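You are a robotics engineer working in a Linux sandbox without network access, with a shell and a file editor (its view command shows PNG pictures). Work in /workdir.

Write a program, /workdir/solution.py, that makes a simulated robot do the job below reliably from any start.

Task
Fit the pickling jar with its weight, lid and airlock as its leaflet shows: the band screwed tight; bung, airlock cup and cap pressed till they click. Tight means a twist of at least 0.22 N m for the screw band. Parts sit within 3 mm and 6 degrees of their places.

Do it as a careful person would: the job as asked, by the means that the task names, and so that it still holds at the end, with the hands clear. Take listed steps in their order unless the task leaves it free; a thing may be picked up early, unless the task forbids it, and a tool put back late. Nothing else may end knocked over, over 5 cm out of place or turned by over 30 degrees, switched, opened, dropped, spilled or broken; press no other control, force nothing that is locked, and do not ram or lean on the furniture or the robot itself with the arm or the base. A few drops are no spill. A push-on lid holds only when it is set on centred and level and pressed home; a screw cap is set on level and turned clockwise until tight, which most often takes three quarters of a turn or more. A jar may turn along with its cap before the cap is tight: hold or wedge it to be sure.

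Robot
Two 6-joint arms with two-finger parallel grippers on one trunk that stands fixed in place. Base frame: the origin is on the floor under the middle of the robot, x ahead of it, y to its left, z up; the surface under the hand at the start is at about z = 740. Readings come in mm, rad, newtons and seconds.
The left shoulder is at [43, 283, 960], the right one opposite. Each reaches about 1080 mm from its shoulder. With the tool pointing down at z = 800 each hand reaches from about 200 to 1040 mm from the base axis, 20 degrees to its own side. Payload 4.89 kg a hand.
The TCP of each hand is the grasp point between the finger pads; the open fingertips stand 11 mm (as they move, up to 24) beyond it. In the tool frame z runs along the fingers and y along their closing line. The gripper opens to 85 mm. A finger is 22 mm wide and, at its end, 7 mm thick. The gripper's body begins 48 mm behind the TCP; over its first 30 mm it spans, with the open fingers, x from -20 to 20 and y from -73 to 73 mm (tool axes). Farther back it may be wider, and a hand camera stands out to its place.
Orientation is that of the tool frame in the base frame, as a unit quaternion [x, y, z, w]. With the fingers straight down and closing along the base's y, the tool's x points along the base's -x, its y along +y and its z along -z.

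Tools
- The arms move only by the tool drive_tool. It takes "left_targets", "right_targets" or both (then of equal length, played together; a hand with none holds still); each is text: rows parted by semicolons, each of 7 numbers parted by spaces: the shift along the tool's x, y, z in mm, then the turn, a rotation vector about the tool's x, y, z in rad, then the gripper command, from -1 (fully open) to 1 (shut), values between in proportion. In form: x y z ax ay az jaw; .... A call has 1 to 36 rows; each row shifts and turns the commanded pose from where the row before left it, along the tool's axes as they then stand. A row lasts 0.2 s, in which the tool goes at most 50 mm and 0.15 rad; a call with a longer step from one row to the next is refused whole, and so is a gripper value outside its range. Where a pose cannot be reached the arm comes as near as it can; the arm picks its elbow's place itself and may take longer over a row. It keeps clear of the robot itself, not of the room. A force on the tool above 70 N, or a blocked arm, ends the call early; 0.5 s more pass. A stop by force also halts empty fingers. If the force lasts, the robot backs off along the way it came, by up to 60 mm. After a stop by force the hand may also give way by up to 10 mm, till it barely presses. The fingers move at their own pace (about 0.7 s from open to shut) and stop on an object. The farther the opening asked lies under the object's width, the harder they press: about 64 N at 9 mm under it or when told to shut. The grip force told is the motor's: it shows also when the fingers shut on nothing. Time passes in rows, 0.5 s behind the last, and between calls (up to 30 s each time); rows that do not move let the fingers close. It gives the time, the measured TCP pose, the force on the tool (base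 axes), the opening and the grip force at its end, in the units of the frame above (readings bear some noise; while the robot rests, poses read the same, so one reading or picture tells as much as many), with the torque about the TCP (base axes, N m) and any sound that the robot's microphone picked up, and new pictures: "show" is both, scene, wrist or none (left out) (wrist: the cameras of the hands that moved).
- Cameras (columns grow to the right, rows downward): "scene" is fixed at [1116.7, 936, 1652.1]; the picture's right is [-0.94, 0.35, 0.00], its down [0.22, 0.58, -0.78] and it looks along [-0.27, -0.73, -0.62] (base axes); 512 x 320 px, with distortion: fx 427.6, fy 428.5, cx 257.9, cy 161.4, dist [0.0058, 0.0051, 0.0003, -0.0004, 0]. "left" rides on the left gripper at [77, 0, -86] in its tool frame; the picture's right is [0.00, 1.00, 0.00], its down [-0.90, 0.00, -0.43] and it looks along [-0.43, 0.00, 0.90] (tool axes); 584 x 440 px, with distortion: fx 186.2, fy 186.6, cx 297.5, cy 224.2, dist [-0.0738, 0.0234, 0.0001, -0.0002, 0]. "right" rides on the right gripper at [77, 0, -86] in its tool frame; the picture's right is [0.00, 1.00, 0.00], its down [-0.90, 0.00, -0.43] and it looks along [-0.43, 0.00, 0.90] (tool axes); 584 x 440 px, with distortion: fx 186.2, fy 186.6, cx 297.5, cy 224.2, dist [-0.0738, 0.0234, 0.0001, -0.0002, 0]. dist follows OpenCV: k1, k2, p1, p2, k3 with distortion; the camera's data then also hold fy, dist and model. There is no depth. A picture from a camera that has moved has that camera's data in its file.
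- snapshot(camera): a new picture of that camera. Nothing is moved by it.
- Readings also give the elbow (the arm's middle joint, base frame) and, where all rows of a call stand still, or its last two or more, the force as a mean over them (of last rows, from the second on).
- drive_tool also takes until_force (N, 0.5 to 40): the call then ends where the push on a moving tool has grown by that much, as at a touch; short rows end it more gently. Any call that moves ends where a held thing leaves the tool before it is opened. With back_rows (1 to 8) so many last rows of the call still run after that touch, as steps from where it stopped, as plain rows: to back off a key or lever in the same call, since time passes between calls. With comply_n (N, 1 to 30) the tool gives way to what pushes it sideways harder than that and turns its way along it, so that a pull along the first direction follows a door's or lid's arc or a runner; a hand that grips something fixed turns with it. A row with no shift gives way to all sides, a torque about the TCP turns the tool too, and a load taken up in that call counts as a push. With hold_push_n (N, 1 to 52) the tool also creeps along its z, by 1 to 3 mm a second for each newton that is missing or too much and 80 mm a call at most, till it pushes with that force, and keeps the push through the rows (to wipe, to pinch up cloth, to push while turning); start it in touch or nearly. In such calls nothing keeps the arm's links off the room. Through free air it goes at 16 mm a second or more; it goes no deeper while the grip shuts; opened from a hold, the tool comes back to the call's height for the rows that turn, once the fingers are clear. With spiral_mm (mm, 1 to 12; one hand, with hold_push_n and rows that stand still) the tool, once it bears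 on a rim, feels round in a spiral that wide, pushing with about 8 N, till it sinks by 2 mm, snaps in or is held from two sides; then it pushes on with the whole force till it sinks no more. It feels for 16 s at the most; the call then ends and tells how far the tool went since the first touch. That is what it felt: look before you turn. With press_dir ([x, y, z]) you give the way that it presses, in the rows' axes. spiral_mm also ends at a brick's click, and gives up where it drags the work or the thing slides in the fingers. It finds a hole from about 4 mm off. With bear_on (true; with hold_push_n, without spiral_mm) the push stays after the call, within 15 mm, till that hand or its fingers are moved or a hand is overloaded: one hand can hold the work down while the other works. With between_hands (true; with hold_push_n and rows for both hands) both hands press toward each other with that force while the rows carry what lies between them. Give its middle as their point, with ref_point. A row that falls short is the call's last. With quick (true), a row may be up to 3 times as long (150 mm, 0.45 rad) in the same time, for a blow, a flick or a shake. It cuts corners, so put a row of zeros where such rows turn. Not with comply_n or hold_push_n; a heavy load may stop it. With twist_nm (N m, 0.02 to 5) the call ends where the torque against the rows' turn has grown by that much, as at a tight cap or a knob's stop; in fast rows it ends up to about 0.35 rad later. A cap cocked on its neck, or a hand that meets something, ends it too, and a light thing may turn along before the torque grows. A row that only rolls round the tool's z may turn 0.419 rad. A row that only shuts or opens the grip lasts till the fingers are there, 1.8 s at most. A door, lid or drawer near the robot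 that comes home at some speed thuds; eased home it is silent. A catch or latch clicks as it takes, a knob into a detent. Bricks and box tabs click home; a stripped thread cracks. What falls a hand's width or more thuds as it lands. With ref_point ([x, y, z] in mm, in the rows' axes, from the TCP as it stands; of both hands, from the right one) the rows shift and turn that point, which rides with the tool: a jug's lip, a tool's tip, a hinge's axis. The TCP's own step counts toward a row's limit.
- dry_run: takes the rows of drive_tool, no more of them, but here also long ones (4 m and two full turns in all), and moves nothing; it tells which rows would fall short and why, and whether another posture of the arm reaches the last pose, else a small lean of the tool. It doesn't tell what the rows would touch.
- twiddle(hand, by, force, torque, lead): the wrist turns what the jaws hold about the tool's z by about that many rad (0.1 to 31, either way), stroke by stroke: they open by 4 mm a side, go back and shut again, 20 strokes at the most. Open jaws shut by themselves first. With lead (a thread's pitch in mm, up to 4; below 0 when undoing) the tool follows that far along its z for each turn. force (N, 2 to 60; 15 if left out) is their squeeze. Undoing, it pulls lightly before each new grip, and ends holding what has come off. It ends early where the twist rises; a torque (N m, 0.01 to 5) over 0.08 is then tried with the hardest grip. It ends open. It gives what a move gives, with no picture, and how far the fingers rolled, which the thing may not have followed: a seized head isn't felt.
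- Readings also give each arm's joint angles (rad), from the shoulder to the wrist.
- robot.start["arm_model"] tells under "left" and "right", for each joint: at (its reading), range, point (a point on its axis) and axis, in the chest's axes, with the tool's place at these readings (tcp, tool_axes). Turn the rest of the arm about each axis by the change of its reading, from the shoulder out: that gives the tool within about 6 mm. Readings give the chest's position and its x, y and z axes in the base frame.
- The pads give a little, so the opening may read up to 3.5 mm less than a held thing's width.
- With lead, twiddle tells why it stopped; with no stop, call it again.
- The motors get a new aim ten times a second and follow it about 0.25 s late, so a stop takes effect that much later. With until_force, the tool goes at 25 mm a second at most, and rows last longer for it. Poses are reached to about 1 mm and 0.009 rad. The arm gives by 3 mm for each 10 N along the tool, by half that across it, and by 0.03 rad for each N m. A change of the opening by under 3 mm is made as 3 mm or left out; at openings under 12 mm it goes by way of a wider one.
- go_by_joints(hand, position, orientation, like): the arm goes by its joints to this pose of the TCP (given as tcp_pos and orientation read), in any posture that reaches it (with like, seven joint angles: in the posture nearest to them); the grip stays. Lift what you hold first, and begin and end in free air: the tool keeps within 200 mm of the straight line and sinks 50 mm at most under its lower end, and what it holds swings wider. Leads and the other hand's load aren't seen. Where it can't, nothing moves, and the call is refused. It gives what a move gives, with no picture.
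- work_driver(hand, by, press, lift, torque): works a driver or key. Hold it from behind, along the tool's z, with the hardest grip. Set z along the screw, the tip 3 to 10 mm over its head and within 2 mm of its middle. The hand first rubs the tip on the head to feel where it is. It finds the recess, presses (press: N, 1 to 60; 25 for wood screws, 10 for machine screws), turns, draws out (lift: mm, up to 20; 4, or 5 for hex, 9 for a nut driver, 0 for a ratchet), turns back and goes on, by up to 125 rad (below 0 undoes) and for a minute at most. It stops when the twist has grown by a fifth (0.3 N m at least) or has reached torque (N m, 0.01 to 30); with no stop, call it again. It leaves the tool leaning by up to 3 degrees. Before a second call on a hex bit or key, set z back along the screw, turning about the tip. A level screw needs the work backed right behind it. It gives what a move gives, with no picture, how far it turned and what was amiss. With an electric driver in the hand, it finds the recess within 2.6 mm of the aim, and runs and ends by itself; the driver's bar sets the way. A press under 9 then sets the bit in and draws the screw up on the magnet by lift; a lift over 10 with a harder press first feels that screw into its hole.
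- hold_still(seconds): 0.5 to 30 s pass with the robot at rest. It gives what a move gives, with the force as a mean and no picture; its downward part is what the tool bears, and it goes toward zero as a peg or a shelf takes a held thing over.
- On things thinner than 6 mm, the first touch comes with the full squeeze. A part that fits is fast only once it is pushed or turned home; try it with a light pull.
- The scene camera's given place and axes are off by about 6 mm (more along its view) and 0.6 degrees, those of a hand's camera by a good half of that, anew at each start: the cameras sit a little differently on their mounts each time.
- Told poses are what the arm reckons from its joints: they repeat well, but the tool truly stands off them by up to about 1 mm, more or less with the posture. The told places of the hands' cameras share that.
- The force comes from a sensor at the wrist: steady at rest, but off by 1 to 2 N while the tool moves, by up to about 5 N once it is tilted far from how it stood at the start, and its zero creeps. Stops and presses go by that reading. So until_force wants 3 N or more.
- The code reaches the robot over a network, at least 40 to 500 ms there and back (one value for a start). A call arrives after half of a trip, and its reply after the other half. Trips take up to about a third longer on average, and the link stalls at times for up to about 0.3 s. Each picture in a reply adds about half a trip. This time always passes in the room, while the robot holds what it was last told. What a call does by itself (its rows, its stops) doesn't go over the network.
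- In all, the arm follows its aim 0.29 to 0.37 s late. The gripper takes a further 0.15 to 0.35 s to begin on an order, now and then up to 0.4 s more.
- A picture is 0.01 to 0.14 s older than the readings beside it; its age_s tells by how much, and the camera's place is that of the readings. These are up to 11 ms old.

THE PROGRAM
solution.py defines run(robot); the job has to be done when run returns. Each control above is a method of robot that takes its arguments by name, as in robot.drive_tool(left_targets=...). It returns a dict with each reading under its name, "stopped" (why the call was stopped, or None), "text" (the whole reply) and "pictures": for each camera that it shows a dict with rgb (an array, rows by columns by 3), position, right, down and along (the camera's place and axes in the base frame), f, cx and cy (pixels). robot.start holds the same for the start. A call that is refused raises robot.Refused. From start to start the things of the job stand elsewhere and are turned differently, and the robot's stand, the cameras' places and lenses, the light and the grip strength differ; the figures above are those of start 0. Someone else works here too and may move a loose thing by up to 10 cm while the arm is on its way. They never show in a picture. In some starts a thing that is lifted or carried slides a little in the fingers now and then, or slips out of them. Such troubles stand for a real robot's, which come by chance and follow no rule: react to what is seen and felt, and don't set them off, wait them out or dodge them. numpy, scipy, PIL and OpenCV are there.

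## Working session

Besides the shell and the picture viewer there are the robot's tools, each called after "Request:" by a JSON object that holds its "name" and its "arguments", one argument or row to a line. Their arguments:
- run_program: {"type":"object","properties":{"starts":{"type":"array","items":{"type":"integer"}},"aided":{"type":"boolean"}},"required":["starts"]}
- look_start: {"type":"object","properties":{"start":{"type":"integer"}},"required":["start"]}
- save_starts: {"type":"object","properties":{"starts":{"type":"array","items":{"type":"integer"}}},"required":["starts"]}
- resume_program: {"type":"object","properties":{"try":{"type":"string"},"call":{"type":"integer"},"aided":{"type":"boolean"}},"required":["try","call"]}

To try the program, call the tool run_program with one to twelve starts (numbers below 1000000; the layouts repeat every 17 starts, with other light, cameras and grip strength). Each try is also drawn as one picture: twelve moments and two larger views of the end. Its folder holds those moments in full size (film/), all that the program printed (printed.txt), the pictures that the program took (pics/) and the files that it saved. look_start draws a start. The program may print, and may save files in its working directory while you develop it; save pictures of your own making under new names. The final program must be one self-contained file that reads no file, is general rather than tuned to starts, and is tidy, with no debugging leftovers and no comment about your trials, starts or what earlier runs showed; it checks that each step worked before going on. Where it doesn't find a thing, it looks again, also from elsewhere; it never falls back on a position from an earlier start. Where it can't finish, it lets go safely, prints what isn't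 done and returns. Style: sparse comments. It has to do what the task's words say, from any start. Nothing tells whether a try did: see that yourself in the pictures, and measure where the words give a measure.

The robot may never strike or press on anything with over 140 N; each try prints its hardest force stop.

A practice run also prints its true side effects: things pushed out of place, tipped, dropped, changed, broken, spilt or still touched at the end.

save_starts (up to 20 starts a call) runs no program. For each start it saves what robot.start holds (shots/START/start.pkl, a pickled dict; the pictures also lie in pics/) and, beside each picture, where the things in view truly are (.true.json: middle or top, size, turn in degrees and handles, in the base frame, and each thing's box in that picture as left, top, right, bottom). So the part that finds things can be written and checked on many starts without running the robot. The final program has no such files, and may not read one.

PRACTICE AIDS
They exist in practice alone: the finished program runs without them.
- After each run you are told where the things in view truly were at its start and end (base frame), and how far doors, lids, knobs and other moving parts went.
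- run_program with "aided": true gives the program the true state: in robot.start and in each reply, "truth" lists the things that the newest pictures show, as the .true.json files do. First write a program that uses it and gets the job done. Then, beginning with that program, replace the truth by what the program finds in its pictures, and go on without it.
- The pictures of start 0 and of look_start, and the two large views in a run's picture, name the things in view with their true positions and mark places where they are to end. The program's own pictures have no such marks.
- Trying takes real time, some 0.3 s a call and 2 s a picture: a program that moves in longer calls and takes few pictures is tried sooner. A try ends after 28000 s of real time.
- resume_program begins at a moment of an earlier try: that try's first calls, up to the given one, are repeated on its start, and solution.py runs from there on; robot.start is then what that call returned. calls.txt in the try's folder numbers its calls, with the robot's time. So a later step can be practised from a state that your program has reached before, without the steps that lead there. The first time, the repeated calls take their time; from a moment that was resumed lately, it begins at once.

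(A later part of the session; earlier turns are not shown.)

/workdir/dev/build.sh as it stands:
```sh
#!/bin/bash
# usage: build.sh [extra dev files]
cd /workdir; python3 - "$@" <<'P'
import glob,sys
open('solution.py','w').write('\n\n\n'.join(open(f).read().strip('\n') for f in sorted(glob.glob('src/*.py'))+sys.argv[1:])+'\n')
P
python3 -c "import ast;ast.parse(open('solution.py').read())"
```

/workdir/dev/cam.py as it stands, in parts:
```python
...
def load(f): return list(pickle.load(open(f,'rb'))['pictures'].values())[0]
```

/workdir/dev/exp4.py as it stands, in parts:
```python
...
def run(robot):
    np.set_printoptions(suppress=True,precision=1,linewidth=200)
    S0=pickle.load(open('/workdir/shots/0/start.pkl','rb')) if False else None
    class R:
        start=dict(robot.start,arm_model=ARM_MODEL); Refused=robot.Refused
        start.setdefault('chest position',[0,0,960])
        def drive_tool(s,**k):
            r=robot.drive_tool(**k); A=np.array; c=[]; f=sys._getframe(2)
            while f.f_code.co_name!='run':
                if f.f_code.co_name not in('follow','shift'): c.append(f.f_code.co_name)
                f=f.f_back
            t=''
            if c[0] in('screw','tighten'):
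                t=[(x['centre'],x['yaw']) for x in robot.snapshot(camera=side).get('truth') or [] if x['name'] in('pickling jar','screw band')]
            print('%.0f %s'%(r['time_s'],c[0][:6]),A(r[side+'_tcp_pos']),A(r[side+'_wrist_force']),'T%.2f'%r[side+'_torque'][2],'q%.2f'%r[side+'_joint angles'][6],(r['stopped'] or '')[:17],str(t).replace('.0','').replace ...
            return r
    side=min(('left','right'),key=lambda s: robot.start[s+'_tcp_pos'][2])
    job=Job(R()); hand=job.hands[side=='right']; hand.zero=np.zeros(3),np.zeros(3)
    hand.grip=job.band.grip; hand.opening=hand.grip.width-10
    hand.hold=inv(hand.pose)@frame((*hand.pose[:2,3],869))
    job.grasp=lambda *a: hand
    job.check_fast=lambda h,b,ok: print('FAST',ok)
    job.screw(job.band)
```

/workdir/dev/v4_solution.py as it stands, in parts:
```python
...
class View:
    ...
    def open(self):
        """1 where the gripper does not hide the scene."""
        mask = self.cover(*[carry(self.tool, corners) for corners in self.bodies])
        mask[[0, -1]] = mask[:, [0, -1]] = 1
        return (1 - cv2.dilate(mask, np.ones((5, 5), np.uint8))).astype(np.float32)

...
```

Request:
{"name": "run_program", "arguments": {
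  "starts": [697,698,700,702,704,706,707,708,709,711,713]
}}

```text
start 697: the program ran to its end; ended at 865 s after 466 calls; force stops 0; side effects: none; picture: runs/033_start697/film.png
truly, at the start (base frame, mm): pickling jar middle [833.0, -32.0, 807.0], turned 142.0 degrees; pickle follower middle [839.0, -184.0, 766.0], turned -67.0 degrees; stone weight middle [732.0, -358.0, 753.0], turned 22.0 degrees; pickling lid middle [757.0, -179.0, 756.0], turned 157.0 degrees; airlock bell middle [828.0, 128.0, 766.0], turned -126.0 degrees; screw band middle [867.0, -277.0, 754.0], turned 0.0 degrees; rubber bung middle [905.0, 110.0, 756.0], turned 129.0 degrees; airlock cup middle [745.0, 214.0, 763.0], turned -10.0 degrees; airlock cap middle [991.0, 229.0, 746.0], turned -130.0 degrees; airlock tray middle [820.0, 170.0, 751.0], turned 90.0 degrees; pickling leaflet middle [585.0, 43.0, 873.0], turned 96.0 degrees
truly, at the end (base frame, mm): pickling jar middle [831.0, -34.0, 807.0], turned 137.0 degrees; pickle follower middle [832.0, -32.0, 852.0], turned -62.0 degrees; stone weight middle [831.0, -33.0, 849.0], turned 43.0 degrees; pickling lid middle [831.0, -33.0, 879.0], turned 161.0 degrees; airlock bell middle [832.0, -33.0, 925.0], turned 122.0 degrees; screw band middle [831.0, -34.0, 872.0], turned -79.0 degrees; rubber bung middle [832.0, -33.0, 890.0], turned 117.0 degrees; airlock cup middle [832.0, -33.0, 916.0], turned 117.0 degrees; airlock cap middle [832.0, -33.0, 948.0], turned -150.0 degrees; green t-shirt middle [741.0, -512.0, 772.0], its own corners (two of the hem, then the upper outer ends) [[745.0, -591.0, 741.0], [737.0, -519.0, 741.0], [839.0, -463.0, 741.0], [664.0, -567.0, 741.0]], the middle of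 its top edge [763.0, -428.0, 745.0], 21% lying open
The jar is fitted.

start 698: the program ran to its end; ended at 806 s after 503 calls; force stops 0; side effects: none; picture: runs/033_start698/film.png
truly, at the start (base frame, mm): pickling jar middle [682.0, -64.0, 807.0], turned -108.0 degrees; pickle follower middle [788.0, -213.0, 766.0], turned -56.0 degrees; stone weight middle [677.0, -352.0, 759.0], turned -142.0 degrees; pickling lid middle [673.0, -233.0, 756.0], turned 90.0 degrees; airlock bell middle [641.0, 76.0, 766.0], turned -152.0 degrees; screw band middle [767.0, -327.0, 754.0], turned 0.0 degrees; rubber bung middle [706.0, 97.0, 756.0], turned 132.0 degrees; airlock cup middle [715.0, 183.0, 763.0], turned 57.0 degrees; airlock cap middle [869.0, 173.0, 746.0], turned 13.0 degrees; airlock tray middle [720.0, 120.0, 751.0], turned 90.0 degrees; jar lid tray middle [720.0, -280.0, 746.0], turned 90.0 degrees; pickling leaflet middle [475.0, -79.0, 873.0], turned 94.0 degrees; green t-shirt middle [641.0, -562.0, 772.0], its own corners (two of the hem, then the upper outer ends) [[645.0, -641.0, 741.0], [637.0, -569.0, 741.0], [739.0, -513.0, 741.0], [564.0, -617.0, 741.0]], the middle of its top edge [663.0, -478.0, 745.0], 21% lying open
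truly, at the end (base frame, mm): pickling jar middle [682.0, -64.0, 807.0], turned -112.0 degrees; stone weight middle [681.0, -64.0, 849.0], turned -113.0 degrees; pickling lid middle [682.0, -64.0, 879.0], turned 96.0 degrees; airlock bell middle [681.0, -63.0, 925.0], turned -120.0 degrees; screw band middle [682.0, -64.0, 872.0], turned -82.0 degrees; rubber bung middle [682.0, -64.0, 890.0], turned 124.0 degrees; airlock cup middle [682.0, -64.0, 916.0], turned 105.0 degrees; airlock cap middle [682.0, -64.0, 948.0], turned -7.0 degrees; green t-shirt middle [641.0, -562.0, 772.0], its own corners (two of the hem, then the upper outer ends) [[645.0, -641.0, 741.0], [637.0, -569.0, 741.0], [739.0, -513.0, 741.0], [564.0, -617.0, 741.0]], the middle of its top edge [663.0, -478.0, 745.0], 21% lying open
Trying again: the cup is not in sight.
The jar is fitted.

start 700: the program ran to its end; ended at 709 s after 450 calls; force stops 0; side effects: none; picture: runs/033_start700/film.png
truly, at the start (base frame, mm): pickling jar middle [726.0, 82.0, 807.0], turned 121.0 degrees; pickle follower middle [767.0, -83.0, 766.0], turned 90.0 degrees; stone weight middle [680.0, -275.0, 753.0], turned 160.0 degrees; pickling lid middle [673.0, -83.0, 756.0], turned 90.0 degrees; airlock bell middle [766.0, 262.0, 766.0], turned -22.0 degrees; screw band middle [767.0, -177.0, 754.0], turned 0.0 degrees; rubber bung middle [715.0, 235.0, 756.0], turned -178.0 degrees; airlock cup middle [592.0, 481.0, 757.0], turned -77.0 degrees; airlock cap middle [775.0, 342.0, 752.0], turned 83.0 degrees; pickling leaflet middle [483.0, 10.0, 873.0], turned 89.0 degrees; jar lid tray middle [720.0, -130.0, 746.0], turned 90.0 degrees; green t-shirt middle [641.0,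 -412.0, 772.0], its own corners (two of the hem, then the upper outer ends) [[645.0, -491.0, 741.0], [637.0, -419.0, 741.0], [739.0, -363.0, 741.0], [564.0, -467.0, 741.0]], the middle of its top edge [663.0, -328.0, 745.0], 21% lying open; airlock tray middle [720.0, 270.0, 751.0], turned 90.0 degrees
truly, at the end (base frame, mm): pickling jar middle [727.0, 83.0, 807.0], turned 119.0 degrees; pickle follower middle [728.0, 84.0, 852.0], turned 96.0 degrees; stone weight middle [729.0, 84.0, 849.0], turned 178.0 degrees; pickling lid middle [728.0, 84.0, 879.0], turned 96.0 degrees; airlock bell middle [728.0, 84.0, 925.0], turned -32.0 degrees; screw band middle [727.0, 83.0, 872.0], turned -78.0 degrees; rubber bung middle [728.0, 84.0, 890.0], turned 172.0 degrees; airlock cup middle [728.0, 84.0, 916.0], turned 45.0 degrees; airlock cap middle [728.0, 84.0, 948.0], turned 62.0 degrees; green t-shirt middle [641.0, -412.0, 772.0], its own corners (two of the hem, then the upper outer ends) [[645.0, -491.0, 741.0], [637.0, -419.0, 741.0], [739.0, -363.0, 741.0], [564.0, -467.0, 741.0]], the middle of its top edge [663.0, -328.0, 745.0], 21% lying open
The jar is fitted.

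start 702: the program ran to its end; ended at 800 s after 514 calls; force stops 0; side effects: none; picture: runs/033_start702/film.png
truly, at the start (base frame, mm): pickling jar middle [619.0, -12.0, 807.0], turned -116.0 degrees; pickle follower middle [739.0, -166.0, 766.0], turned 165.0 degrees; stone weight middle [633.0, -373.0, 753.0], turned 66.0 degrees; pickling lid middle [637.0, -181.0, 756.0], turned 99.0 degrees; airlock bell middle [644.0, 132.0, 766.0], turned 33.0 degrees; screw band middle [717.0, -277.0, 754.0], turned 0.0 degrees; rubber bung middle [689.0, 118.0, 756.0], turned -99.0 degrees; airlock cup middle [621.0, 203.0, 779.0], turned 0.0 degrees; airlock cap middle [749.0, 318.0, 746.0], turned -178.0 degrees; pickling leaflet middle [407.0, -111.0, 873.0], turned 91.0 degrees; airlock tray middle [670.0, 170.0, 751.0], turned 90.0 degrees; jar lid tray middle [670.0, -230.0, 746.0], turned 90.0 degrees
truly, at the end (base frame, mm): pickling jar middle [621.0, -15.0, 807.0], turned -134.0 degrees; pickle follower middle [621.0, -13.0, 852.0], turned 159.0 degrees; stone weight middle [621.0, -12.0, 849.0], turned 86.0 degrees; pickling lid middle [621.0, -14.0, 879.0], turned 92.0 degrees; airlock bell middle [622.0, -13.0, 925.0], turned 20.0 degrees; screw band middle [621.0, -15.0, 872.0], turned -95.0 degrees; rubber bung middle [621.0, -14.0, 890.0], turned -113.0 degrees; airlock cup middle [621.0, -14.0, 916.0], turned -8.0 degrees; airlock cap middle [621.0, -14.0, 948.0], turned 152.0 degrees; green t-shirt middle [591.0, -512.0, 772.0], its own corners (two of the hem, then the upper outer ends) [[595.0, -591.0, 741.0], [587.0, -519.0, 741.0], [689.0, -463.0, 741.0], [514.0, -567.0, 741.0]], the middle of its top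 edge [613.0, -428.0, 745.0], 21% lying open
Trying again: the bell is not where it was.
The jar is fitted.

start 704: the program ran to its end; ended at 1014 s after 566 calls; force stops 0; side effects: none; picture: runs/033_start704/film.png
truly, at the start (base frame, mm): pickling jar middle [824.0, 8.0, 807.0], turned 72.0 degrees; pickle follower middle [867.0, -133.0, 766.0], turned 90.0 degrees; stone weight middle [722.0, -333.0, 753.0], turned 1.0 degrees; pickling lid middle [773.0, -133.0, 756.0], turned 90.0 degrees; airlock bell middle [754.0, 253.0, 766.0], turned -122.0 degrees; screw band middle [797.0, -216.0, 754.0], turned -144.0 degrees; rubber bung middle [928.0, 199.0, 750.0], turned -59.0 degrees; airlock cup middle [861.0, 185.0, 779.0], turned -1.0 degrees; airlock cap middle [1080.0, 251.0, 746.0], turned -18.0 degrees; pickling leaflet middle [576.0, -61.0, 873.0], turned 84.0 degrees; jar lid tray middle [820.0, -180.0, 746.0], turned 90.0 degrees
truly, at the end (base frame, mm): pickling jar middle [826.0, 13.0, 807.0], turned 73.0 degrees; stone weight middle [825.0, 14.0, 849.0], turned 30.0 degrees; pickling lid middle [826.0, 14.0, 879.0], turned 96.0 degrees; airlock bell middle [825.0, 13.0, 925.0], turned -102.0 degrees; screw band middle [826.0, 13.0, 872.0], turned 139.0 degrees; rubber bung middle [826.0, 13.0, 890.0], turned -77.0 degrees; airlock cup middle [826.0, 13.0, 916.0], turned -11.0 degrees; airlock cap middle [826.0, 13.0, 948.0], turned -38.0 degrees; green t-shirt middle [741.0, -462.0, 772.0], its own corners (two of the hem, then the upper outer ends) [[745.0, -541.0, 741.0], [737.0, -469.0, 741.0], [839.0, -413.0, 741.0], [664.0, -517.0, 741.0]], the middle of its top edge [763.0, -378.0, 745.0], 21%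 lying open
Trying again: the weight is off the middle.
Trying again: the weight is off the middle.
The jar is fitted.

start 706: the program ran to its end; ended at 995 s after 572 calls; force stops 0; side effects: none; picture: runs/033_start706/film.png
truly, at the start (base frame, mm): pickling jar middle [830.0, 107.0, 807.0], turned 180.0 degrees; pickle follower middle [867.0, -83.0, 766.0], turned 90.0 degrees; stone weight middle [774.0, -271.0, 753.0], turned -136.0 degrees; pickling lid middle [773.0, -83.0, 756.0], turned 90.0 degrees; airlock bell middle [841.0, 227.0, 766.0], turned -108.0 degrees; screw band middle [800.0, -168.0, 754.0], turned -55.0 degrees; rubber bung middle [907.0, 252.0, 756.0], turned -80.0 degrees; airlock cup middle [679.0, 240.0, 757.0], turned -179.0 degrees; airlock cap middle [865.0, 429.0, 746.0], turned 35.0 degrees; pickling leaflet middle [570.0, 159.0, 873.0], turned 91.0 degrees; airlock tray middle [820.0, 270.0, 751.0], turned 90.0 degrees
truly, at the end (base frame, mm): pickling jar middle [830.0, 106.0, 807.0], turned 179.0 degrees; pickle follower middle [829.0, 106.0, 852.0], turned 108.0 degrees; stone weight middle [830.0, 106.0, 849.0], turned 157.0 degrees; pickling lid middle [830.0, 106.0, 879.0], turned 99.0 degrees; airlock bell middle [830.0, 107.0, 925.0], turned -113.0 degrees; screw band middle [830.0, 106.0, 872.0], turned -12.0 degrees; rubber bung middle [830.0, 106.0, 890.0], turned -80.0 degrees; airlock cup middle [830.0, 106.0, 916.0], turned 123.0 degrees; airlock cap middle [830.0, 106.0, 948.0], turned 14.0 degrees; green t-shirt middle [741.0, -412.0, 772.0], its own corners (two of the hem, then the upper outer ends) [[745.0, -491.0, 741.0], [737.0, -419.0, 741.0], [839.0, -363.0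, 741.0], [664.0, -467.0, 741.0]], the middle of its top edge [763.0, -328.0, 745.0], 21% lying open
Trying again: the cup left the fingers.
The jar is fitted.

start 707: the program ran to its end; ended at 817 s after 463 calls; force stops 0; side effects: none; picture: runs/033_start707/film.png
truly, at the start (base frame, mm): pickling jar middle [762.0, -29.0, 807.0], turned 154.0 degrees; pickle follower middle [798.0, -183.0, 766.0], turned -61.0 degrees; stone weight middle [733.0, -292.0, 759.0], turned 175.0 degrees; pickling lid middle [723.0, -183.0, 756.0], turned 90.0 degrees; airlock bell middle [738.0, 182.0, 766.0], turned -98.0 degrees; screw band middle [817.0, -277.0, 754.0], turned 0.0 degrees; rubber bung middle [690.0, 220.0, 756.0], turned 36.0 degrees; airlock cup middle [895.0, 166.0, 757.0], turned -4.0 degrees; airlock cap middle [810.0, 203.0, 752.0], turned -34.0 degrees; pickling leaflet middle [534.0, 17.0, 873.0], turned 90.0 degrees; airlock tray middle [770.0, 185.0, 751.0], turned 89.0 degrees
truly, at the end (base frame, mm): pickling jar middle [762.0, -30.0, 807.0], turned 153.0 degrees; stone weight middle [764.0, -30.0, 849.0], turned -167.0 degrees; pickling lid middle [762.0, -30.0, 879.0], turned 104.0 degrees; airlock bell middle [762.0, -29.0, 925.0], turned -78.0 degrees; screw band middle [762.0, -30.0, 872.0], turned -77.0 degrees; rubber bung middle [762.0, -30.0, 890.0], turned 14.0 degrees; airlock cup middle [762.0, -30.0, 916.0], turned 97.0 degrees; airlock cap middle [762.0, -30.0, 948.0], turned -54.0 degrees; green t-shirt middle [691.0, -512.0, 772.0], its own corners (two of the hem, then the upper outer ends) [[695.0, -591.0, 741.0], [687.0, -519.0, 741.0], [789.0, -463.0, 741.0], [614.0, -567.0, 741.0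]], the middle of its top edge [713.0, -428.0, 745.0], 21% lying open
The jar is fitted.

start 708: the program ran to its end; ended at 737 s after 477 calls; force stops 0; side effects: none; picture: runs/033_start708/film.png
truly, at the start (base frame, mm): pickling jar middle [740.0, -27.0, 807.0], turned 68.0 degrees; pickle follower middle [817.0, -183.0, 766.0], turned 90.0 degrees; stone weight middle [762.0, -274.0, 759.0], turned 167.0 degrees; pickling lid middle [723.0, -183.0, 756.0], turned 90.0 degrees; airlock bell middle [659.0, 278.0, 760.0], turned -89.0 degrees; screw band middle [704.0, -362.0, 748.0], turned 1.0 degrees; rubber bung middle [813.0, 155.0, 756.0], turned 69.0 degrees; airlock cup middle [697.0, 118.0, 763.0], turned -88.0 degrees; airlock cap middle [947.0, 215.0, 746.0], turned -107.0 degrees; pickling leaflet middle [534.0, -131.0, 873.0], turned 90.0 degrees; airlock tray middle [770.0, 170.0, 751.0], turned 90.0 degrees; jar lid tray middle [770.0, -230.0, 746.0], turned 90.0 degrees; green t-shirt middle [691.0, -512.0, 772.0], its own corners (two of the hem, then the upper outer ends) [[695.0, -591.0, 741.0], [687.0, -519.0, 741.0], [789.0, -463.0, 741.0], [614.0, -567.0, 741.0]], the middle of its top edge [713.0, -428.0, 745.0], 21% lying open
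truly, at the end (base frame, mm): pickling jar middle [740.0, -27.0, 807.0], turned 67.0 degrees; pickle follower middle [740.0, -27.0, 852.0], turned 99.0 degrees; stone weight middle [740.0, -27.0, 849.0], turned -171.0 degrees; pickling lid middle [741.0, -27.0, 879.0], turned 92.0 degrees; airlock bell middle [740.0, -26.0, 925.0], turned -108.0 degrees; screw band middle [740.0, -27.0, 872.0], turned -66.0 degrees; rubber bung middle [741.0, -27.0, 890.0], turned 60.0 degrees; airlock cup middle [741.0, -27.0, 916.0], turned -95.0 degrees; airlock cap middle [741.0, -27.0, 948.0], turned -128.0 degrees; green t-shirt middle [691.0, -512.0, 772.0], its own corners (two of the hem, then the upper outer ends) [[695.0, -591.0, 741.0], [687.0, -519.0, 741.0], [789.0, -463.0, 741.0], [614.0, -567.0, 741.0]], the middle of its top edge [713.0, -428.0, 745.0], 21% lying open
The jar is fitted.

start 709: the program ran to its end; ended at 857 s after 600 calls; force stops 0; side effects: none; picture: runs/033_start709/film.png
truly, at the start (base frame, mm): pickling jar middle [707.0, -44.0, 807.0], turned 70.0 degrees; pickle follower middle [817.0, -183.0, 766.0], turned 90.0 degrees; stone weight middle [741.0, -249.0, 759.0], turned -78.0 degrees; pickling lid middle [723.0, -183.0, 756.0], turned 90.0 degrees; airlock bell middle [705.0, 193.0, 766.0], turned 86.0 degrees; screw band middle [817.0, -277.0, 754.0], turned 0.0 degrees; rubber bung middle [841.0, 93.0, 756.0], turned -145.0 degrees; airlock cup middle [640.0, 61.0, 757.0], turned -152.0 degrees; airlock cap middle [861.0, 309.0, 746.0], turned 109.0 degrees; pickling leaflet middle [511.0, -66.0, 873.0], turned 89.0 degrees; airlock tray middle [770.0, 170.0, 751.0], turned 90.0 degrees; jar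 lid tray middle [770.0, -230.0, 746.0], turned 90.0 degrees
truly, at the end (base frame, mm): pickling jar middle [708.0, -44.0, 807.0], turned 69.0 degrees; stone weight middle [708.0, -43.0, 849.0], turned -59.0 degrees; pickling lid middle [708.0, -45.0, 879.0], turned 53.0 degrees; airlock bell middle [708.0, -45.0, 925.0], turned 65.0 degrees; screw band middle [708.0, -44.0, 872.0], turned -77.0 degrees; rubber bung middle [708.0, -45.0, 890.0], turned -167.0 degrees; airlock cup middle [708.0, -45.0, 916.0], turned -4.0 degrees; airlock cap middle [708.0, -45.0, 948.0], turned 80.0 degrees; green t-shirt middle [691.0, -512.0, 772.0], its own corners (two of the hem, then the upper outer ends) [[695.0, -591.0, 741.0], [687.0, -519.0, 741.0], [789.0, -463.0, 741.0], [614.0, -567.0, 741.0]], the middle of its top edge [713.0, -428.0, 745.0], 21% lying open
Trying again: the lid does not go in.
The jar is fitted.

start 711: the program ran to its end; ended at 759 s after 485 calls; force stops 0; side effects: none; picture: runs/033_start711/film.png
truly, at the start (base frame, mm): pickling jar middle [841.0, -21.0, 807.0], turned 131.0 degrees; pickle follower middle [867.0, -181.0, 766.0], turned 92.0 degrees; stone weight middle [755.0, -304.0, 759.0], turned -177.0 degrees; pickling lid middle [773.0, -184.0, 756.0], turned 92.0 degrees; airlock bell middle [751.0, 172.0, 766.0], turned 89.0 degrees; screw band middle [866.0, -255.0, 754.0], turned 77.0 degrees; rubber bung middle [856.0, 91.0, 756.0], turned -123.0 degrees; airlock cup middle [812.0, 244.0, 763.0], turned 1.0 degrees; airlock cap middle [1011.0, 192.0, 746.0], turned -33.0 degrees; pickling leaflet middle [566.0, -3.0, 873.0], turned 92.0 degrees; jar lid tray middle [822.0, -229.0,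 746.0], turned 92.0 degrees; airlock tray middle [820.0, 170.0, 751.0], turned 90.0 degrees
truly, at the end (base frame, mm): pickling jar middle [843.0, -21.0, 807.0], turned 131.0 degrees; stone weight middle [842.0, -20.0, 849.0], turned -160.0 degrees; pickling lid middle [843.0, -21.0, 879.0], turned 101.0 degrees; airlock bell middle [844.0, -21.0, 925.0], turned 70.0 degrees; screw band middle [843.0, -21.0, 872.0], turned 2.0 degrees; rubber bung middle [843.0, -21.0, 890.0], turned -113.0 degrees; airlock cup middle [843.0, -22.0, 916.0], turned -10.0 degrees; airlock cap middle [843.0, -22.0, 948.0], turned -43.0 degrees; green t-shirt middle [741.0, -512.0, 772.0], its own corners (two of the hem, then the upper outer ends) [[745.0, -591.0, 741.0], [737.0, -519.0, 741.0], [839.0, -463.0, 741.0], [664.0, -567.0, 741.0]], the middle of its top edge [763.0, -428.0, 745.0], 21% lying open
The jar is fitted.

start 713: the program ran to its end; ended at 723 s after 501 calls; force stops 0; side effects: none; picture: runs/033_start713/film.png
truly, at the start (base frame, mm): pickling jar middle [715.0, -100.0, 807.0], turned 49.0 degrees; pickle follower middle [767.0, -233.0, 766.0], turned 90.0 degrees; stone weight middle [656.0, -294.0, 759.0], turned 91.0 degrees; pickling lid middle [673.0, -233.0, 756.0], turned 90.0 degrees; airlock bell middle [707.0, 104.0, 766.0], turned 76.0 degrees; screw band middle [767.0, -327.0, 754.0], turned 0.0 degrees; rubber bung middle [793.0, 31.0, 756.0], turned -175.0 degrees; airlock cup middle [639.0, 72.0, 763.0], turned -36.0 degrees; airlock cap middle [826.0, 254.0, 746.0], turned 75.0 degrees; pickling leaflet middle [479.0, -75.0, 873.0], turned 87.0 degrees; jar lid tray middle [720.0, -280.0, 746.0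], turned 90.0 degrees; green t-shirt middle [641.0, -562.0, 772.0], its own corners (two of the hem, then the upper outer ends) [[645.0, -641.0, 741.0], [637.0, -569.0, 741.0], [739.0, -513.0, 741.0], [564.0, -617.0, 741.0]], the middle of its top edge [663.0, -478.0, 745.0], 21% lying open; airlock tray middle [712.0, 111.0, 751.0], turned 86.0 degrees
truly, at the end (base frame, mm): pickling jar middle [716.0, -101.0, 807.0], turned 51.0 degrees; stone weight middle [718.0, -102.0, 849.0], turned 104.0 degrees; pickling lid middle [717.0, -101.0, 879.0], turned 99.0 degrees; airlock bell middle [717.0, -100.0, 925.0], turned 66.0 degrees; screw band middle [716.0, -101.0, 872.0], turned -75.0 degrees; rubber bung middle [717.0, -101.0, 890.0], turned 180.0 degrees; airlock cup middle [717.0, -101.0, 916.0], turned -65.0 degrees; airlock cap middle [717.0, -101.0, 948.0], turned 45.0 degrees; green t-shirt middle [641.0, -562.0, 772.0], its own corners (two of the hem, then the upper outer ends) [[645.0, -641.0, 741.0], [637.0, -569.0, 741.0], [739.0, -513.0, 741.0], [564.0, -617.0, 741.0]], the middle of its top edge [663.0, -478.0, 745.0], 21% lying open
Trying again: the weight is off the middle.
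The jar is fitted.
```

```bash
cd /workdir; python3 - <<'E'
import cv2,glob,numpy as np
ims=[]
for d in sorted(glob.glob('/workdir/runs/033_*')):
    im=cv2.imread(d+'/film.png'); h,w=im.shape[:2]
    ims.append((d[-3:],im))
print(ims[0][1].shape)
E
awk '{t=$2; printf "%s:%.1f%s ", $1, t-p, ($4=="snapshot"?"S":""); p=t}' runs/033_start702/calls.txt | tr ' ' '\n' | sed -n 95,300p | tr '\n' ' '
```

```text
(1000, 1280, 3)
95:1.0 96:3.8 97:1.9 98:1.4 99:1.4 100:1.4 101:0.2S 102:1.6 103:0.2S 104:4.5 105:1.5 106:0.2S 107:1.6 108:0.2S 109:1.8 110:1.5 111:0.3S 112:2.0 113:1.0 114:1.6 115:2.0 116:3.0 117:1.1 118:1.4 119:3.8 120:1.2 121:1.1 122:1.0 123:1.8 124:1.4 125:1.4 126:1.5 127:0.2S 128:1.6 129:0.2S 130:4.5 131:2.4 132:0.2S 133:1.6 134:0.3S 135:2.6 136:2.0 137:0.3S 138:2.2 139:1.1 140:1.0 141:1.0 142:1.0 143:2.2 144:0.2S 145:1.9 146:4.0 147:0.2S 148:1.6 149:0.3S 150:1.7 151:1.0 152:0.3S 153:1.2 154:1.0 155:1.0 156:1.0 157:2.9 158:1.6 159:1.4 160:1.4 161:1.7 162:0.2S 163:1.5 164:0.3S 165:2.0 166:2.4 167:0.3S 168:1.6 169:0.2S 170:3.3 171:2.3 172:0.2S 173:2.2 174:1.0 175:1.7 176:0.2S 177:1.8 178:4.5 179:0.3S 180:1.6 181:0.2S 182:1.7 183:1.3 184:0.2S 185:1.2 186:1.0 187:2.4 188:1.3 189:0.2S 190:1.2 191:1.0 192:1.0 193:1.0 194:3.0 195:1.6 196:1.4 197:1.4 198:1.5 199:0.2S 200:1.6 201:0.2S 202:1.4 203:1.8 204:0.2S 205:1.6 206:0.2S 207:2.0 208:1.4 209:0.2S 210:2.2 211:1.0 212:1.7 213:1.0 214:1.3 215:1.1 216:4.0 217:1.6 218:1.4 219:1.1 220:4.0 221:1.6 222:1.2 223:12.4 224:1.0 225:1.1 226:1.0 227:1.0 228:5.2 229:1.2 230:1.1 231:1.6 232:1.0 233:4.0 234:1.6 235:1.3 236:1.0 237:10.4 238:1.4 239:1.0 240:1.6 241:1.4 242:1.0 243:1.5 244:1.4 245:1.0 246:1.5 247:1.4 248:2.0 249:1.5 250:1.4 251:1.0 252:1.6 253:1.4 254:1.0 255:1.5 256:1.4 257:1.4 258:1.1 259:1.0 260:1.6 261:1.4 262:1.4 263:1.5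 264:0.3S 265:1.5 266:0.3S 267:2.2 268:2.5 269:0.2S 270:1.5 271:0.2S 272:2.8 273:2.1 274:0.2S 275:2.2 276:1.1 277:1.0 278:1.0 279:1.0 280:1.6 281:0.2S 282:1.8 283:1.9 284:0.3S 285:1.6 286:0.2S 287:1.8 288:1.8 289:0.2S 290:1.2 291:2.4 292:1.4 293:1.4 294:1.5 295:1.4 296:1.4 297:1.4 298:1.4 299:1.8 300:1.6 
```

View /workdir/runs/033_start702/film.png

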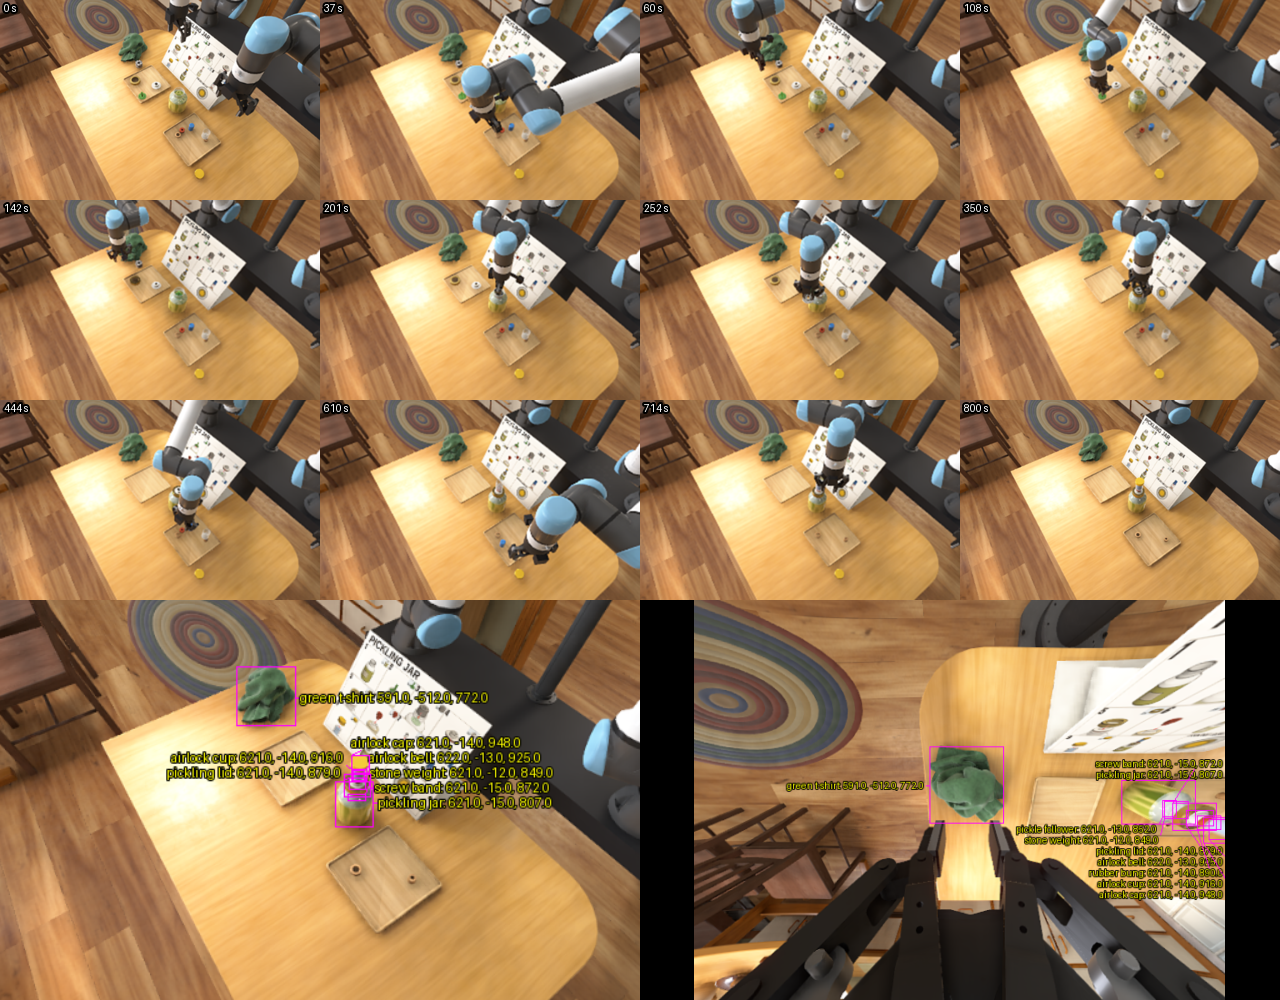

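```bash
cd /workdir; sed -i "s/in('pickling jar','screw band')/in('pickling jar','stone weight')/; s/if c\[0\] in('screw','tighten'):/if c[0] in('screw','tighten','set_opening'):/" dev/exp4.py; sed -i "s/^    job.screw(job.band)/    print([(x['name'],x['centre'],x['yaw']) for x in robot.snapshot(camera=side).get('truth') or [] if 800<x['centre'][2]<900]); job.screw(job.band)/" dev/exp4.py; dev/build.sh dev/am.py dev/exp4.py
```

```text
(no output)
```

Request:
{"name": "resume_program", "arguments": {
  "try": "033_start702",
  "call": 212,
  "aided": true
}}

```text
start 702: the program ran to its end; ended at 416 s after 50 calls; force stops 0; side effects: none; picture: runs/034_start702/film.png
truly, at the start (base frame, mm): pickling jar middle [619.0, -12.0, 807.0], turned -116.0 degrees; pickle follower middle [739.0, -166.0, 766.0], turned 165.0 degrees; stone weight middle [633.0, -373.0, 753.0], turned 66.0 degrees; pickling lid middle [637.0, -181.0, 756.0], turned 99.0 degrees; airlock bell middle [644.0, 132.0, 766.0], turned 33.0 degrees; screw band middle [717.0, -277.0, 754.0], turned 0.0 degrees; rubber bung middle [689.0, 118.0, 756.0], turned -99.0 degrees; airlock cup middle [621.0, 203.0, 779.0], turned 0.0 degrees; airlock cap middle [749.0, 318.0, 746.0], turned -178.0 degrees; pickling leaflet middle [407.0, -111.0, 873.0], turned 91.0 degrees; airlock tray middle [670.0, 170.0, 751.0], turned 90.0 degrees; jar lid tray middle [670.0, -230.0, 746.0], turned 90.0 degrees
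truly, at the end (base frame, mm): pickling jar middle [620.0, -14.0, 807.0], turned -115.0 degrees; pickle follower middle [621.0, -13.0, 852.0], turned 173.0 degrees; stone weight middle [621.0, -12.0, 849.0], turned 101.0 degrees; pickling lid middle [621.0, -14.0, 879.0], turned 108.0 degrees; airlock bell middle [644.0, 132.0, 766.0], turned 33.0 degrees; screw band middle [620.0, -14.0, 872.0], turned -76.0 degrees; rubber bung middle [689.0, 118.0, 756.0], turned -99.0 degrees; airlock cup middle [621.0, 203.0, 779.0], turned 0.0 degrees; airlock cap middle [749.0, 318.0, 746.0], turned -178.0 degrees; pickling leaflet middle [407.0, -111.0, 873.0], turned 91.0 degrees; airlock tray middle [670.0, 170.0, 751.0], turned 90.0 degrees; jar lid tray middle [670.0, -230.0, 746.0], turned 90.0 degrees
4.2 891. ] [-0.3 -1.   0.8] T0.01 q-1.18  [([620 -14 807] -113) ([620 -12 849] 103)]
345 set_op [620.  -14.2 890.6] [ 0.1 -0.1  0.2] T0.02 q-1.18  [([620 -14 807] -113) ([620 -12 849] 103)]
346 regrip [620.  -14.1 890.7] [ 0.3 -0.2  0.3] T0.03 q-1.18  
350 regrip [620.  -14.4 889.7] [ 0.3 -1.   0.9] T0.01 q-2.75  
352 set_op [620.  -13.7 890. ] [0.5 1.3 1. ] T0.01 q-2.75  [([620 -14 808] -113) ([620 -13 849] 103)]
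353 bear [620.  -13.4 889.9] [-1.  -0.1  6.6] T0.01 q-2.75  
366 screw [619.8 -13.1 887.9] [-1.5 -0.7 11. ] T0.07 q0.49  [([620 -14 807] -113) ([621 -12 849] 103)]
367 bear [619.8 -13.1 888. ] [-1.3 -0.7  8.9] T0.07 q0.49  
372 screw [620.1 -13.1 886.8] [-1.3 -0.6  8.9] T0.06 q2.48  [([620 -14 807] -113) ([621 -12 849] 103)]
374 bear [619.7 -13.3 887. ] [3.5 1.  2.5] T0.04 q2.48  
375 bear [619.9 -12.9 886.9] [ 1.8 -2.6  0.5] T0.02 q2.48  
376 bear [620.1 -13.2 886.9] [ 1.2 -1.1  0.3] T0.02 q2.48  
377 set_op [620.  -13.1 886.9] [ 0.5 -0.3  0.2] T0.02 q2.48  [([620 -14 807] -114) ([621 -13 849] 102)]
379 regrip [619.8 -12.7 890.1] [ 0.6 -0.3  0.4] T0.02 q2.48  
383 regrip [619.9 -12.5 890.5] [ 0.1 -0.8  0.8] T0.02 q-2.75  
385 set_op [620.  -12.8 890.4] [ 0.1 -2.6  0.7] T0.03 q-2.75  [([620 -14 808] -114) ([621 -12 849] 102)]
386 bear [620.  -12.9 890.3] [-1.7 -2.6  8.6] T0.01 q-2.75  
387 bear [620.  -13.  890.3] [0.6 0.3 8.4] T0.01 q-2.75  
397 screw [619.3 -13.1 888.7] [0.5 0.  1.3] T-0.09 q-0.07 stopped in row 31 [([620 -14 807] -113) ([621 -12 849] 103)]
399 set_op [619.3 -13.1 888.7] [ 0.6 -0.3  0.5] T0.04 q-0.08  [([620 -14 807] -113) ([621 -12 849] 103)]
400 regrip [619.7 -13.2 889.7] [ 0.1 -0.6  0.4] T0.01 q-0.08  
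402 set_op [619.7 -13.2 889.9] [ 0.3 -0.7  0.6] T0.03 q-0.08  [([620 -14 807] -113) ([621 -12 849] 103)]
403 bear [619.7 -13.2 889.9] [-3.1 -2.9 17. ] T0.02 q-0.08  
404 bear [619.7 -13.2 889.9] [-1.  -0.2 16.7] T0.04 q-0.08  
406 tighte [619.6 -13.2 889.8] [-0.7 -0.7 16.9] T0.33 q-0.05  [([620 -14 807] -113) ([621 -12 849] 103)]
408 tighte [619.9 -13.  889.6] [-0.9  0.  15.9] T0.39 q-0.01  [([620 -13 807] -115) ([621 -12 849] 101)]
409 bear [619.7 -13.3 889.6] [ 3.9 -0.4 -0.5] T0.03 q-0.00  
410 bear [619.8 -13.3 889.6] [ 0.3 -1.  -0.5] T-0.01 q-0.00  
412 set_op [619.8 -13.3 889.6] [ 0.6 -1.1 -0.6] T0.02 q-0.00  [([620 -14 807] -115) ([621 -12 849] 101)]
414 set_op [619.8 -13.3 889.6] [ 0.6 -1.3 -0.7] T0.02 q-0.00  [([620 -14 807] -115) ([621 -12 849] 101)]
415 move [620.2 -13.7 923.5] [0.1 0.  0.3] T0.01 q-0.00  
FAST True
```

```bash
cd /workdir; cp dev/v4_solution.py solution.py; head -22 runs/034_start702/printed.txt
```

```text
[('pickling jar', [620.0, -14.0, 808.0], -113.0), ('pickle follower', [621.0, -13.0, 853.0], 175.0), ('stone weight', [620.0, -12.0, 849.0], 103.0), ('pickling lid', [621.0, -15.0, 880.0], 110.0), ('screw band', [620.0, -14.0, 877.0], 20.0), ('pickling leaflet', [407.0, -111.0, 873.0], 91.0)]
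336 set_op [619.5 -14.1 893. ] [ 0.8 -0.1 -0.6] T0.02 q0.26  [([620 -14 807] -113) ([620 -12 849] 103)]
337 regrip [619.7 -14.2 890.9] [ 0.9  0.2 -0.1] T0.02 q0.26  
341 regrip [620.1 -14.2 890.7] [-0.1 -1.1  0.2] T0.01 q-1.18  
343 set_op [620.  -14.2 891. ] [-0.3 -1.   0.8] T0.01 q-1.18  [([620 -14 807] -113) ([620 -12 849] 103)]
345 set_op [620.  -14.2 890.6] [ 0.1 -0.1  0.2] T0.02 q-1.18  [([620 -14 807] -113) ([620 -12 849] 103)]
346 regrip [620.  -14.1 890.7] [ 0.3 -0.2  0.3] T0.03 q-1.18  
350 regrip [620.  -14.4 889.7] [ 0.3 -1.   0.9] T0.01 q-2.75  
352 set_op [620.  -13.7 890. ] [0.5 1.3 1. ] T0.01 q-2.75  [([620 -14 808] -113) ([620 -13 849] 103)]
353 bear [620.  -13.4 889.9] [-1.  -0.1  6.6] T0.01 q-2.75  
366 screw [619.8 -13.1 887.9] [-1.5 -0.7 11. ] T0.07 q0.49  [([620 -14 807] -113) ([621 -12 849] 103)]
367 bear [619.8 -13.1 888. ] [-1.3 -0.7  8.9] T0.07 q0.49  
372 screw [620.1 -13.1 886.8] [-1.3 -0.6  8.9] T0.06 q2.48  [([620 -14 807] -113) ([621 -12 849] 103)]
374 bear [619.7 -13.3 887. ] [3.5 1.  2.5] T0.04 q2.48  
375 bear [619.9 -12.9 886.9] [ 1.8 -2.6  0.5] T0.02 q2.48  
376 bear [620.1 -13.2 886.9] [ 1.2 -1.1  0.3] T0.02 q2.48  
377 set_op [620.  -13.1 886.9] [ 0.5 -0.3  0.2] T0.02 q2.48  [([620 -14 807] -114) ([621 -13 849] 102)]
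379 regrip [619.8 -12.7 890.1] [ 0.6 -0.3  0.4] T0.02 q2.48  
383 regrip [619.9 -12.5 890.5] [ 0.1 -0.8  0.8] T0.02 q-2.75  
385 set_op [620.  -12.8 890.4] [ 0.1 -2.6  0.7] T0.03 q-2.75  [([620 -14 808] -114) ([621 -12 849] 102)]
386 bear [620.  -12.9 890.3] [-1.7 -2.6  8.6] T0.01 q-2.75  
387 bear [620.  -13.  890.3] [0.6 0.3 8.4] T0.01 q-2.75  
```

```bash
cd /workdir; awk '{t=$2; printf "%s:%.1f%s ", $1, t-p, ($4=="snapshot"?"S":""); p=t}' runs/033_start709/calls.txt | tr ' ' '\n' | sed -n 125,300p | tr '\n' ' '; echo; ls runs/033_start709/pics | grep png | tr '\n' ' ' | cut -c1-1800
```

```text
125:3.0 126:0.9 127:1.0 128:1.3 129:3.8 130:1.1 131:1.2 132:1.6 133:1.3 134:1.4 135:1.4 136:0.1S 137:1.4 138:0.1S 139:4.3 140:2.0 141:0.1S 142:1.4 143:0.1S 144:2.4 145:2.0 146:0.1S 147:2.2 148:0.9 149:1.0 150:0.9 151:1.6 152:0.1S 153:1.8 154:1.8 155:0.1S 156:1.6 157:0.1S 158:1.8 159:1.0 160:0.1S 161:1.1 162:0.9 163:1.0 164:0.9 165:2.1 166:1.1 167:0.1S 168:1.1 169:2.0 170:1.2 171:0.1S 172:1.1 173:2.2 174:1.1 175:0.2S 176:1.0 177:1.2 178:0.9 179:1.0 180:1.8 181:1.1 182:0.2S 183:1.0 184:1.0 185:0.9 186:1.0 187:2.1 188:1.1 189:0.1S 190:1.1 191:0.9 192:2.1 193:1.2 194:0.1S 195:1.0 196:2.1 197:1.1 198:0.1S 199:1.1 200:0.9 201:1.0 202:0.9 203:2.2 204:1.2 205:0.1S 206:1.0 207:1.0 208:0.9 209:0.9 210:2.0 211:1.1 212:0.1S 213:1.1 214:2.0 215:1.1 216:0.1S 217:1.1 218:0.9 219:1.0 220:0.9 221:2.1 222:1.2 223:0.1S 224:1.0 225:1.0 226:0.9 227:1.0 228:1.9 229:1.2 230:0.1S 231:1.1 232:2.2 233:1.1 234:0.1S 235:1.1 236:1.9 237:1.2 238:0.1S 239:1.0 240:2.1 241:1.1 242:0.1S 243:1.1 244:1.1 245:0.9 246:1.0 247:2.0 248:1.1 249:0.2S 250:1.0 251:0.9 252:1.9 253:1.2 254:0.1S 255:1.1 256:0.9 257:1.9 258:1.3 259:3.3 260:1.5 261:3.0 262:1.4 263:1.3 264:1.3 265:1.1 266:1.4 267:0.1S 268:1.4 269:0.2S 270:2.5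 271:2.0 272:0.2S 273:2.1 274:1.0 275:0.9 276:1.0 277:1.3 278:0.1S 279:1.8 280:1.6 281:0.1S 282:1.5 283:0.1S 284:1.7 285:1.1 286:0.2S 287:1.0 288:1.0 289:0.9 290:2.6 291:1.4 292:1.3 293:1.4 294:1.5 295:0.1S 296:1.5 297:0.1S 298:2.1 299:2.8 300:0.1S 
000_left.png 000_right.png 000_scene.png 003_left.png 006_left.png 009_right.png 011_right.png 017_left.png 020_left.png 022_left.png 025_left.png 027_left.png 030_left.png 032_left.png 035_left.png 041_right.png 043_right.png 046_right.png 048_right.png 051_right.png 053_right.png 056_right.png 058_right.png 062_right.png 065_right.png 069_right.png 076_right.png 079_right.png 082_right.png 085_right.png 099_right.png 101_right.png 104_right.png 112_right.png 116_right.png 118_right.png 121_right.png 130_right.png 132_right.png 136_right.png 138_right.png 141_right.png 163_right.png 165_right.png 168_right.png 170_right.png 174_right.png 180_right.png 184_right.png 186_right.png 189_right.png 196_right.png 201_right.png 205_right.png 213_right.png 220_right.png 225_right.png 230_right.png 237_right.png 245_right.png 249_right.png 256_right.png 264_right.png 268_right.png 272_right.png 277_right.png 284_right.png 289_right.png 303_right.png 305_right.png 309_right.png 315_right.png 318_right.png 320_right.png 323_right.png 333_right.png 335_right.png 338_right.png 340_right.png 344_right.png 348_right.png 351_right.png 353_right.png 356_right.png 364_right.png 366_right.png 369_right.png 371_right.png 374_right.png 416_right.png 418_right.png 422_left.png 424_left.png 428_left.png 432_left.png 435_left.png 437_left.png 440_left.png 459_left.png 461_left.png 464_left.png 466_left.png 472_left.png 474_left.png 477_left.png 479_left.png 482_left.png 484_left.png 487_left.png 492_left.png 503_left.png 505_left.png 508_left.png 512_left.png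 516_left.png 518_left.png 521_left.png 528_left.png 530_left.png 533_left.png 535_left.png 538_left.png 558_left.png 560_left.png 563_left.png 565_left.png 568_left.png 573_left.png 576_left.png 578_left.png 581_left.png 588_left.png 590_
```

```bash
cd /workdir; python3 - <<'E'
import cv2,numpy as np,json
ims=[]
for n in (163,165,168,170,174,180,184,186,189,196,245,289,303,305,309,315):
    im=cv2.imread(f'runs/033_start709/pics/{n}_right.png'); c=im[40:360,130:450] if n not in(163,165,168,170,184,186,303,305) else cv2.resize(im[:,72:512],(320,320))
    c=c.copy(); cv2.putText(c,str(n),(5,20),0,.7,(0,255,255),2); ims.append(c)
    print(n,np.round(json.load(open(f'runs/033_start709/pics/{n}_right.json'))['position'],1))
cv2.imwrite('v/709.png',np.vstack([np.hstack(ims[i:i+4]) for i in range(0,16,4)]))
E
```

```text
163 [731.7  -9.7 992.4]
165 [667.3 -46.5 991.9]
168 [ 752.6 -157.4  896.5]
170 [ 685.3 -181.1  898. ]
174 [ 685.8 -116.7  882.1]
180 [ 685.8 -116.3  869.3]
184 [ 727.7   -7.5 1005.4]
186 [ 671.9  -55.6 1005.7]
189 [ 659.2   15.6 1010.1]
196 [ 659.    16.3 1010.4]
245 [ 657.5   15.  1010.8]
289 [ 656.9   16.2 1010.1]
303 [ 762.8 -175.3  897.2]
305 [ 689.4 -160.8  897.7]
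309 [ 738.1 -105.9  882.5]
315 [ 738.4 -105.5  867.9]
```

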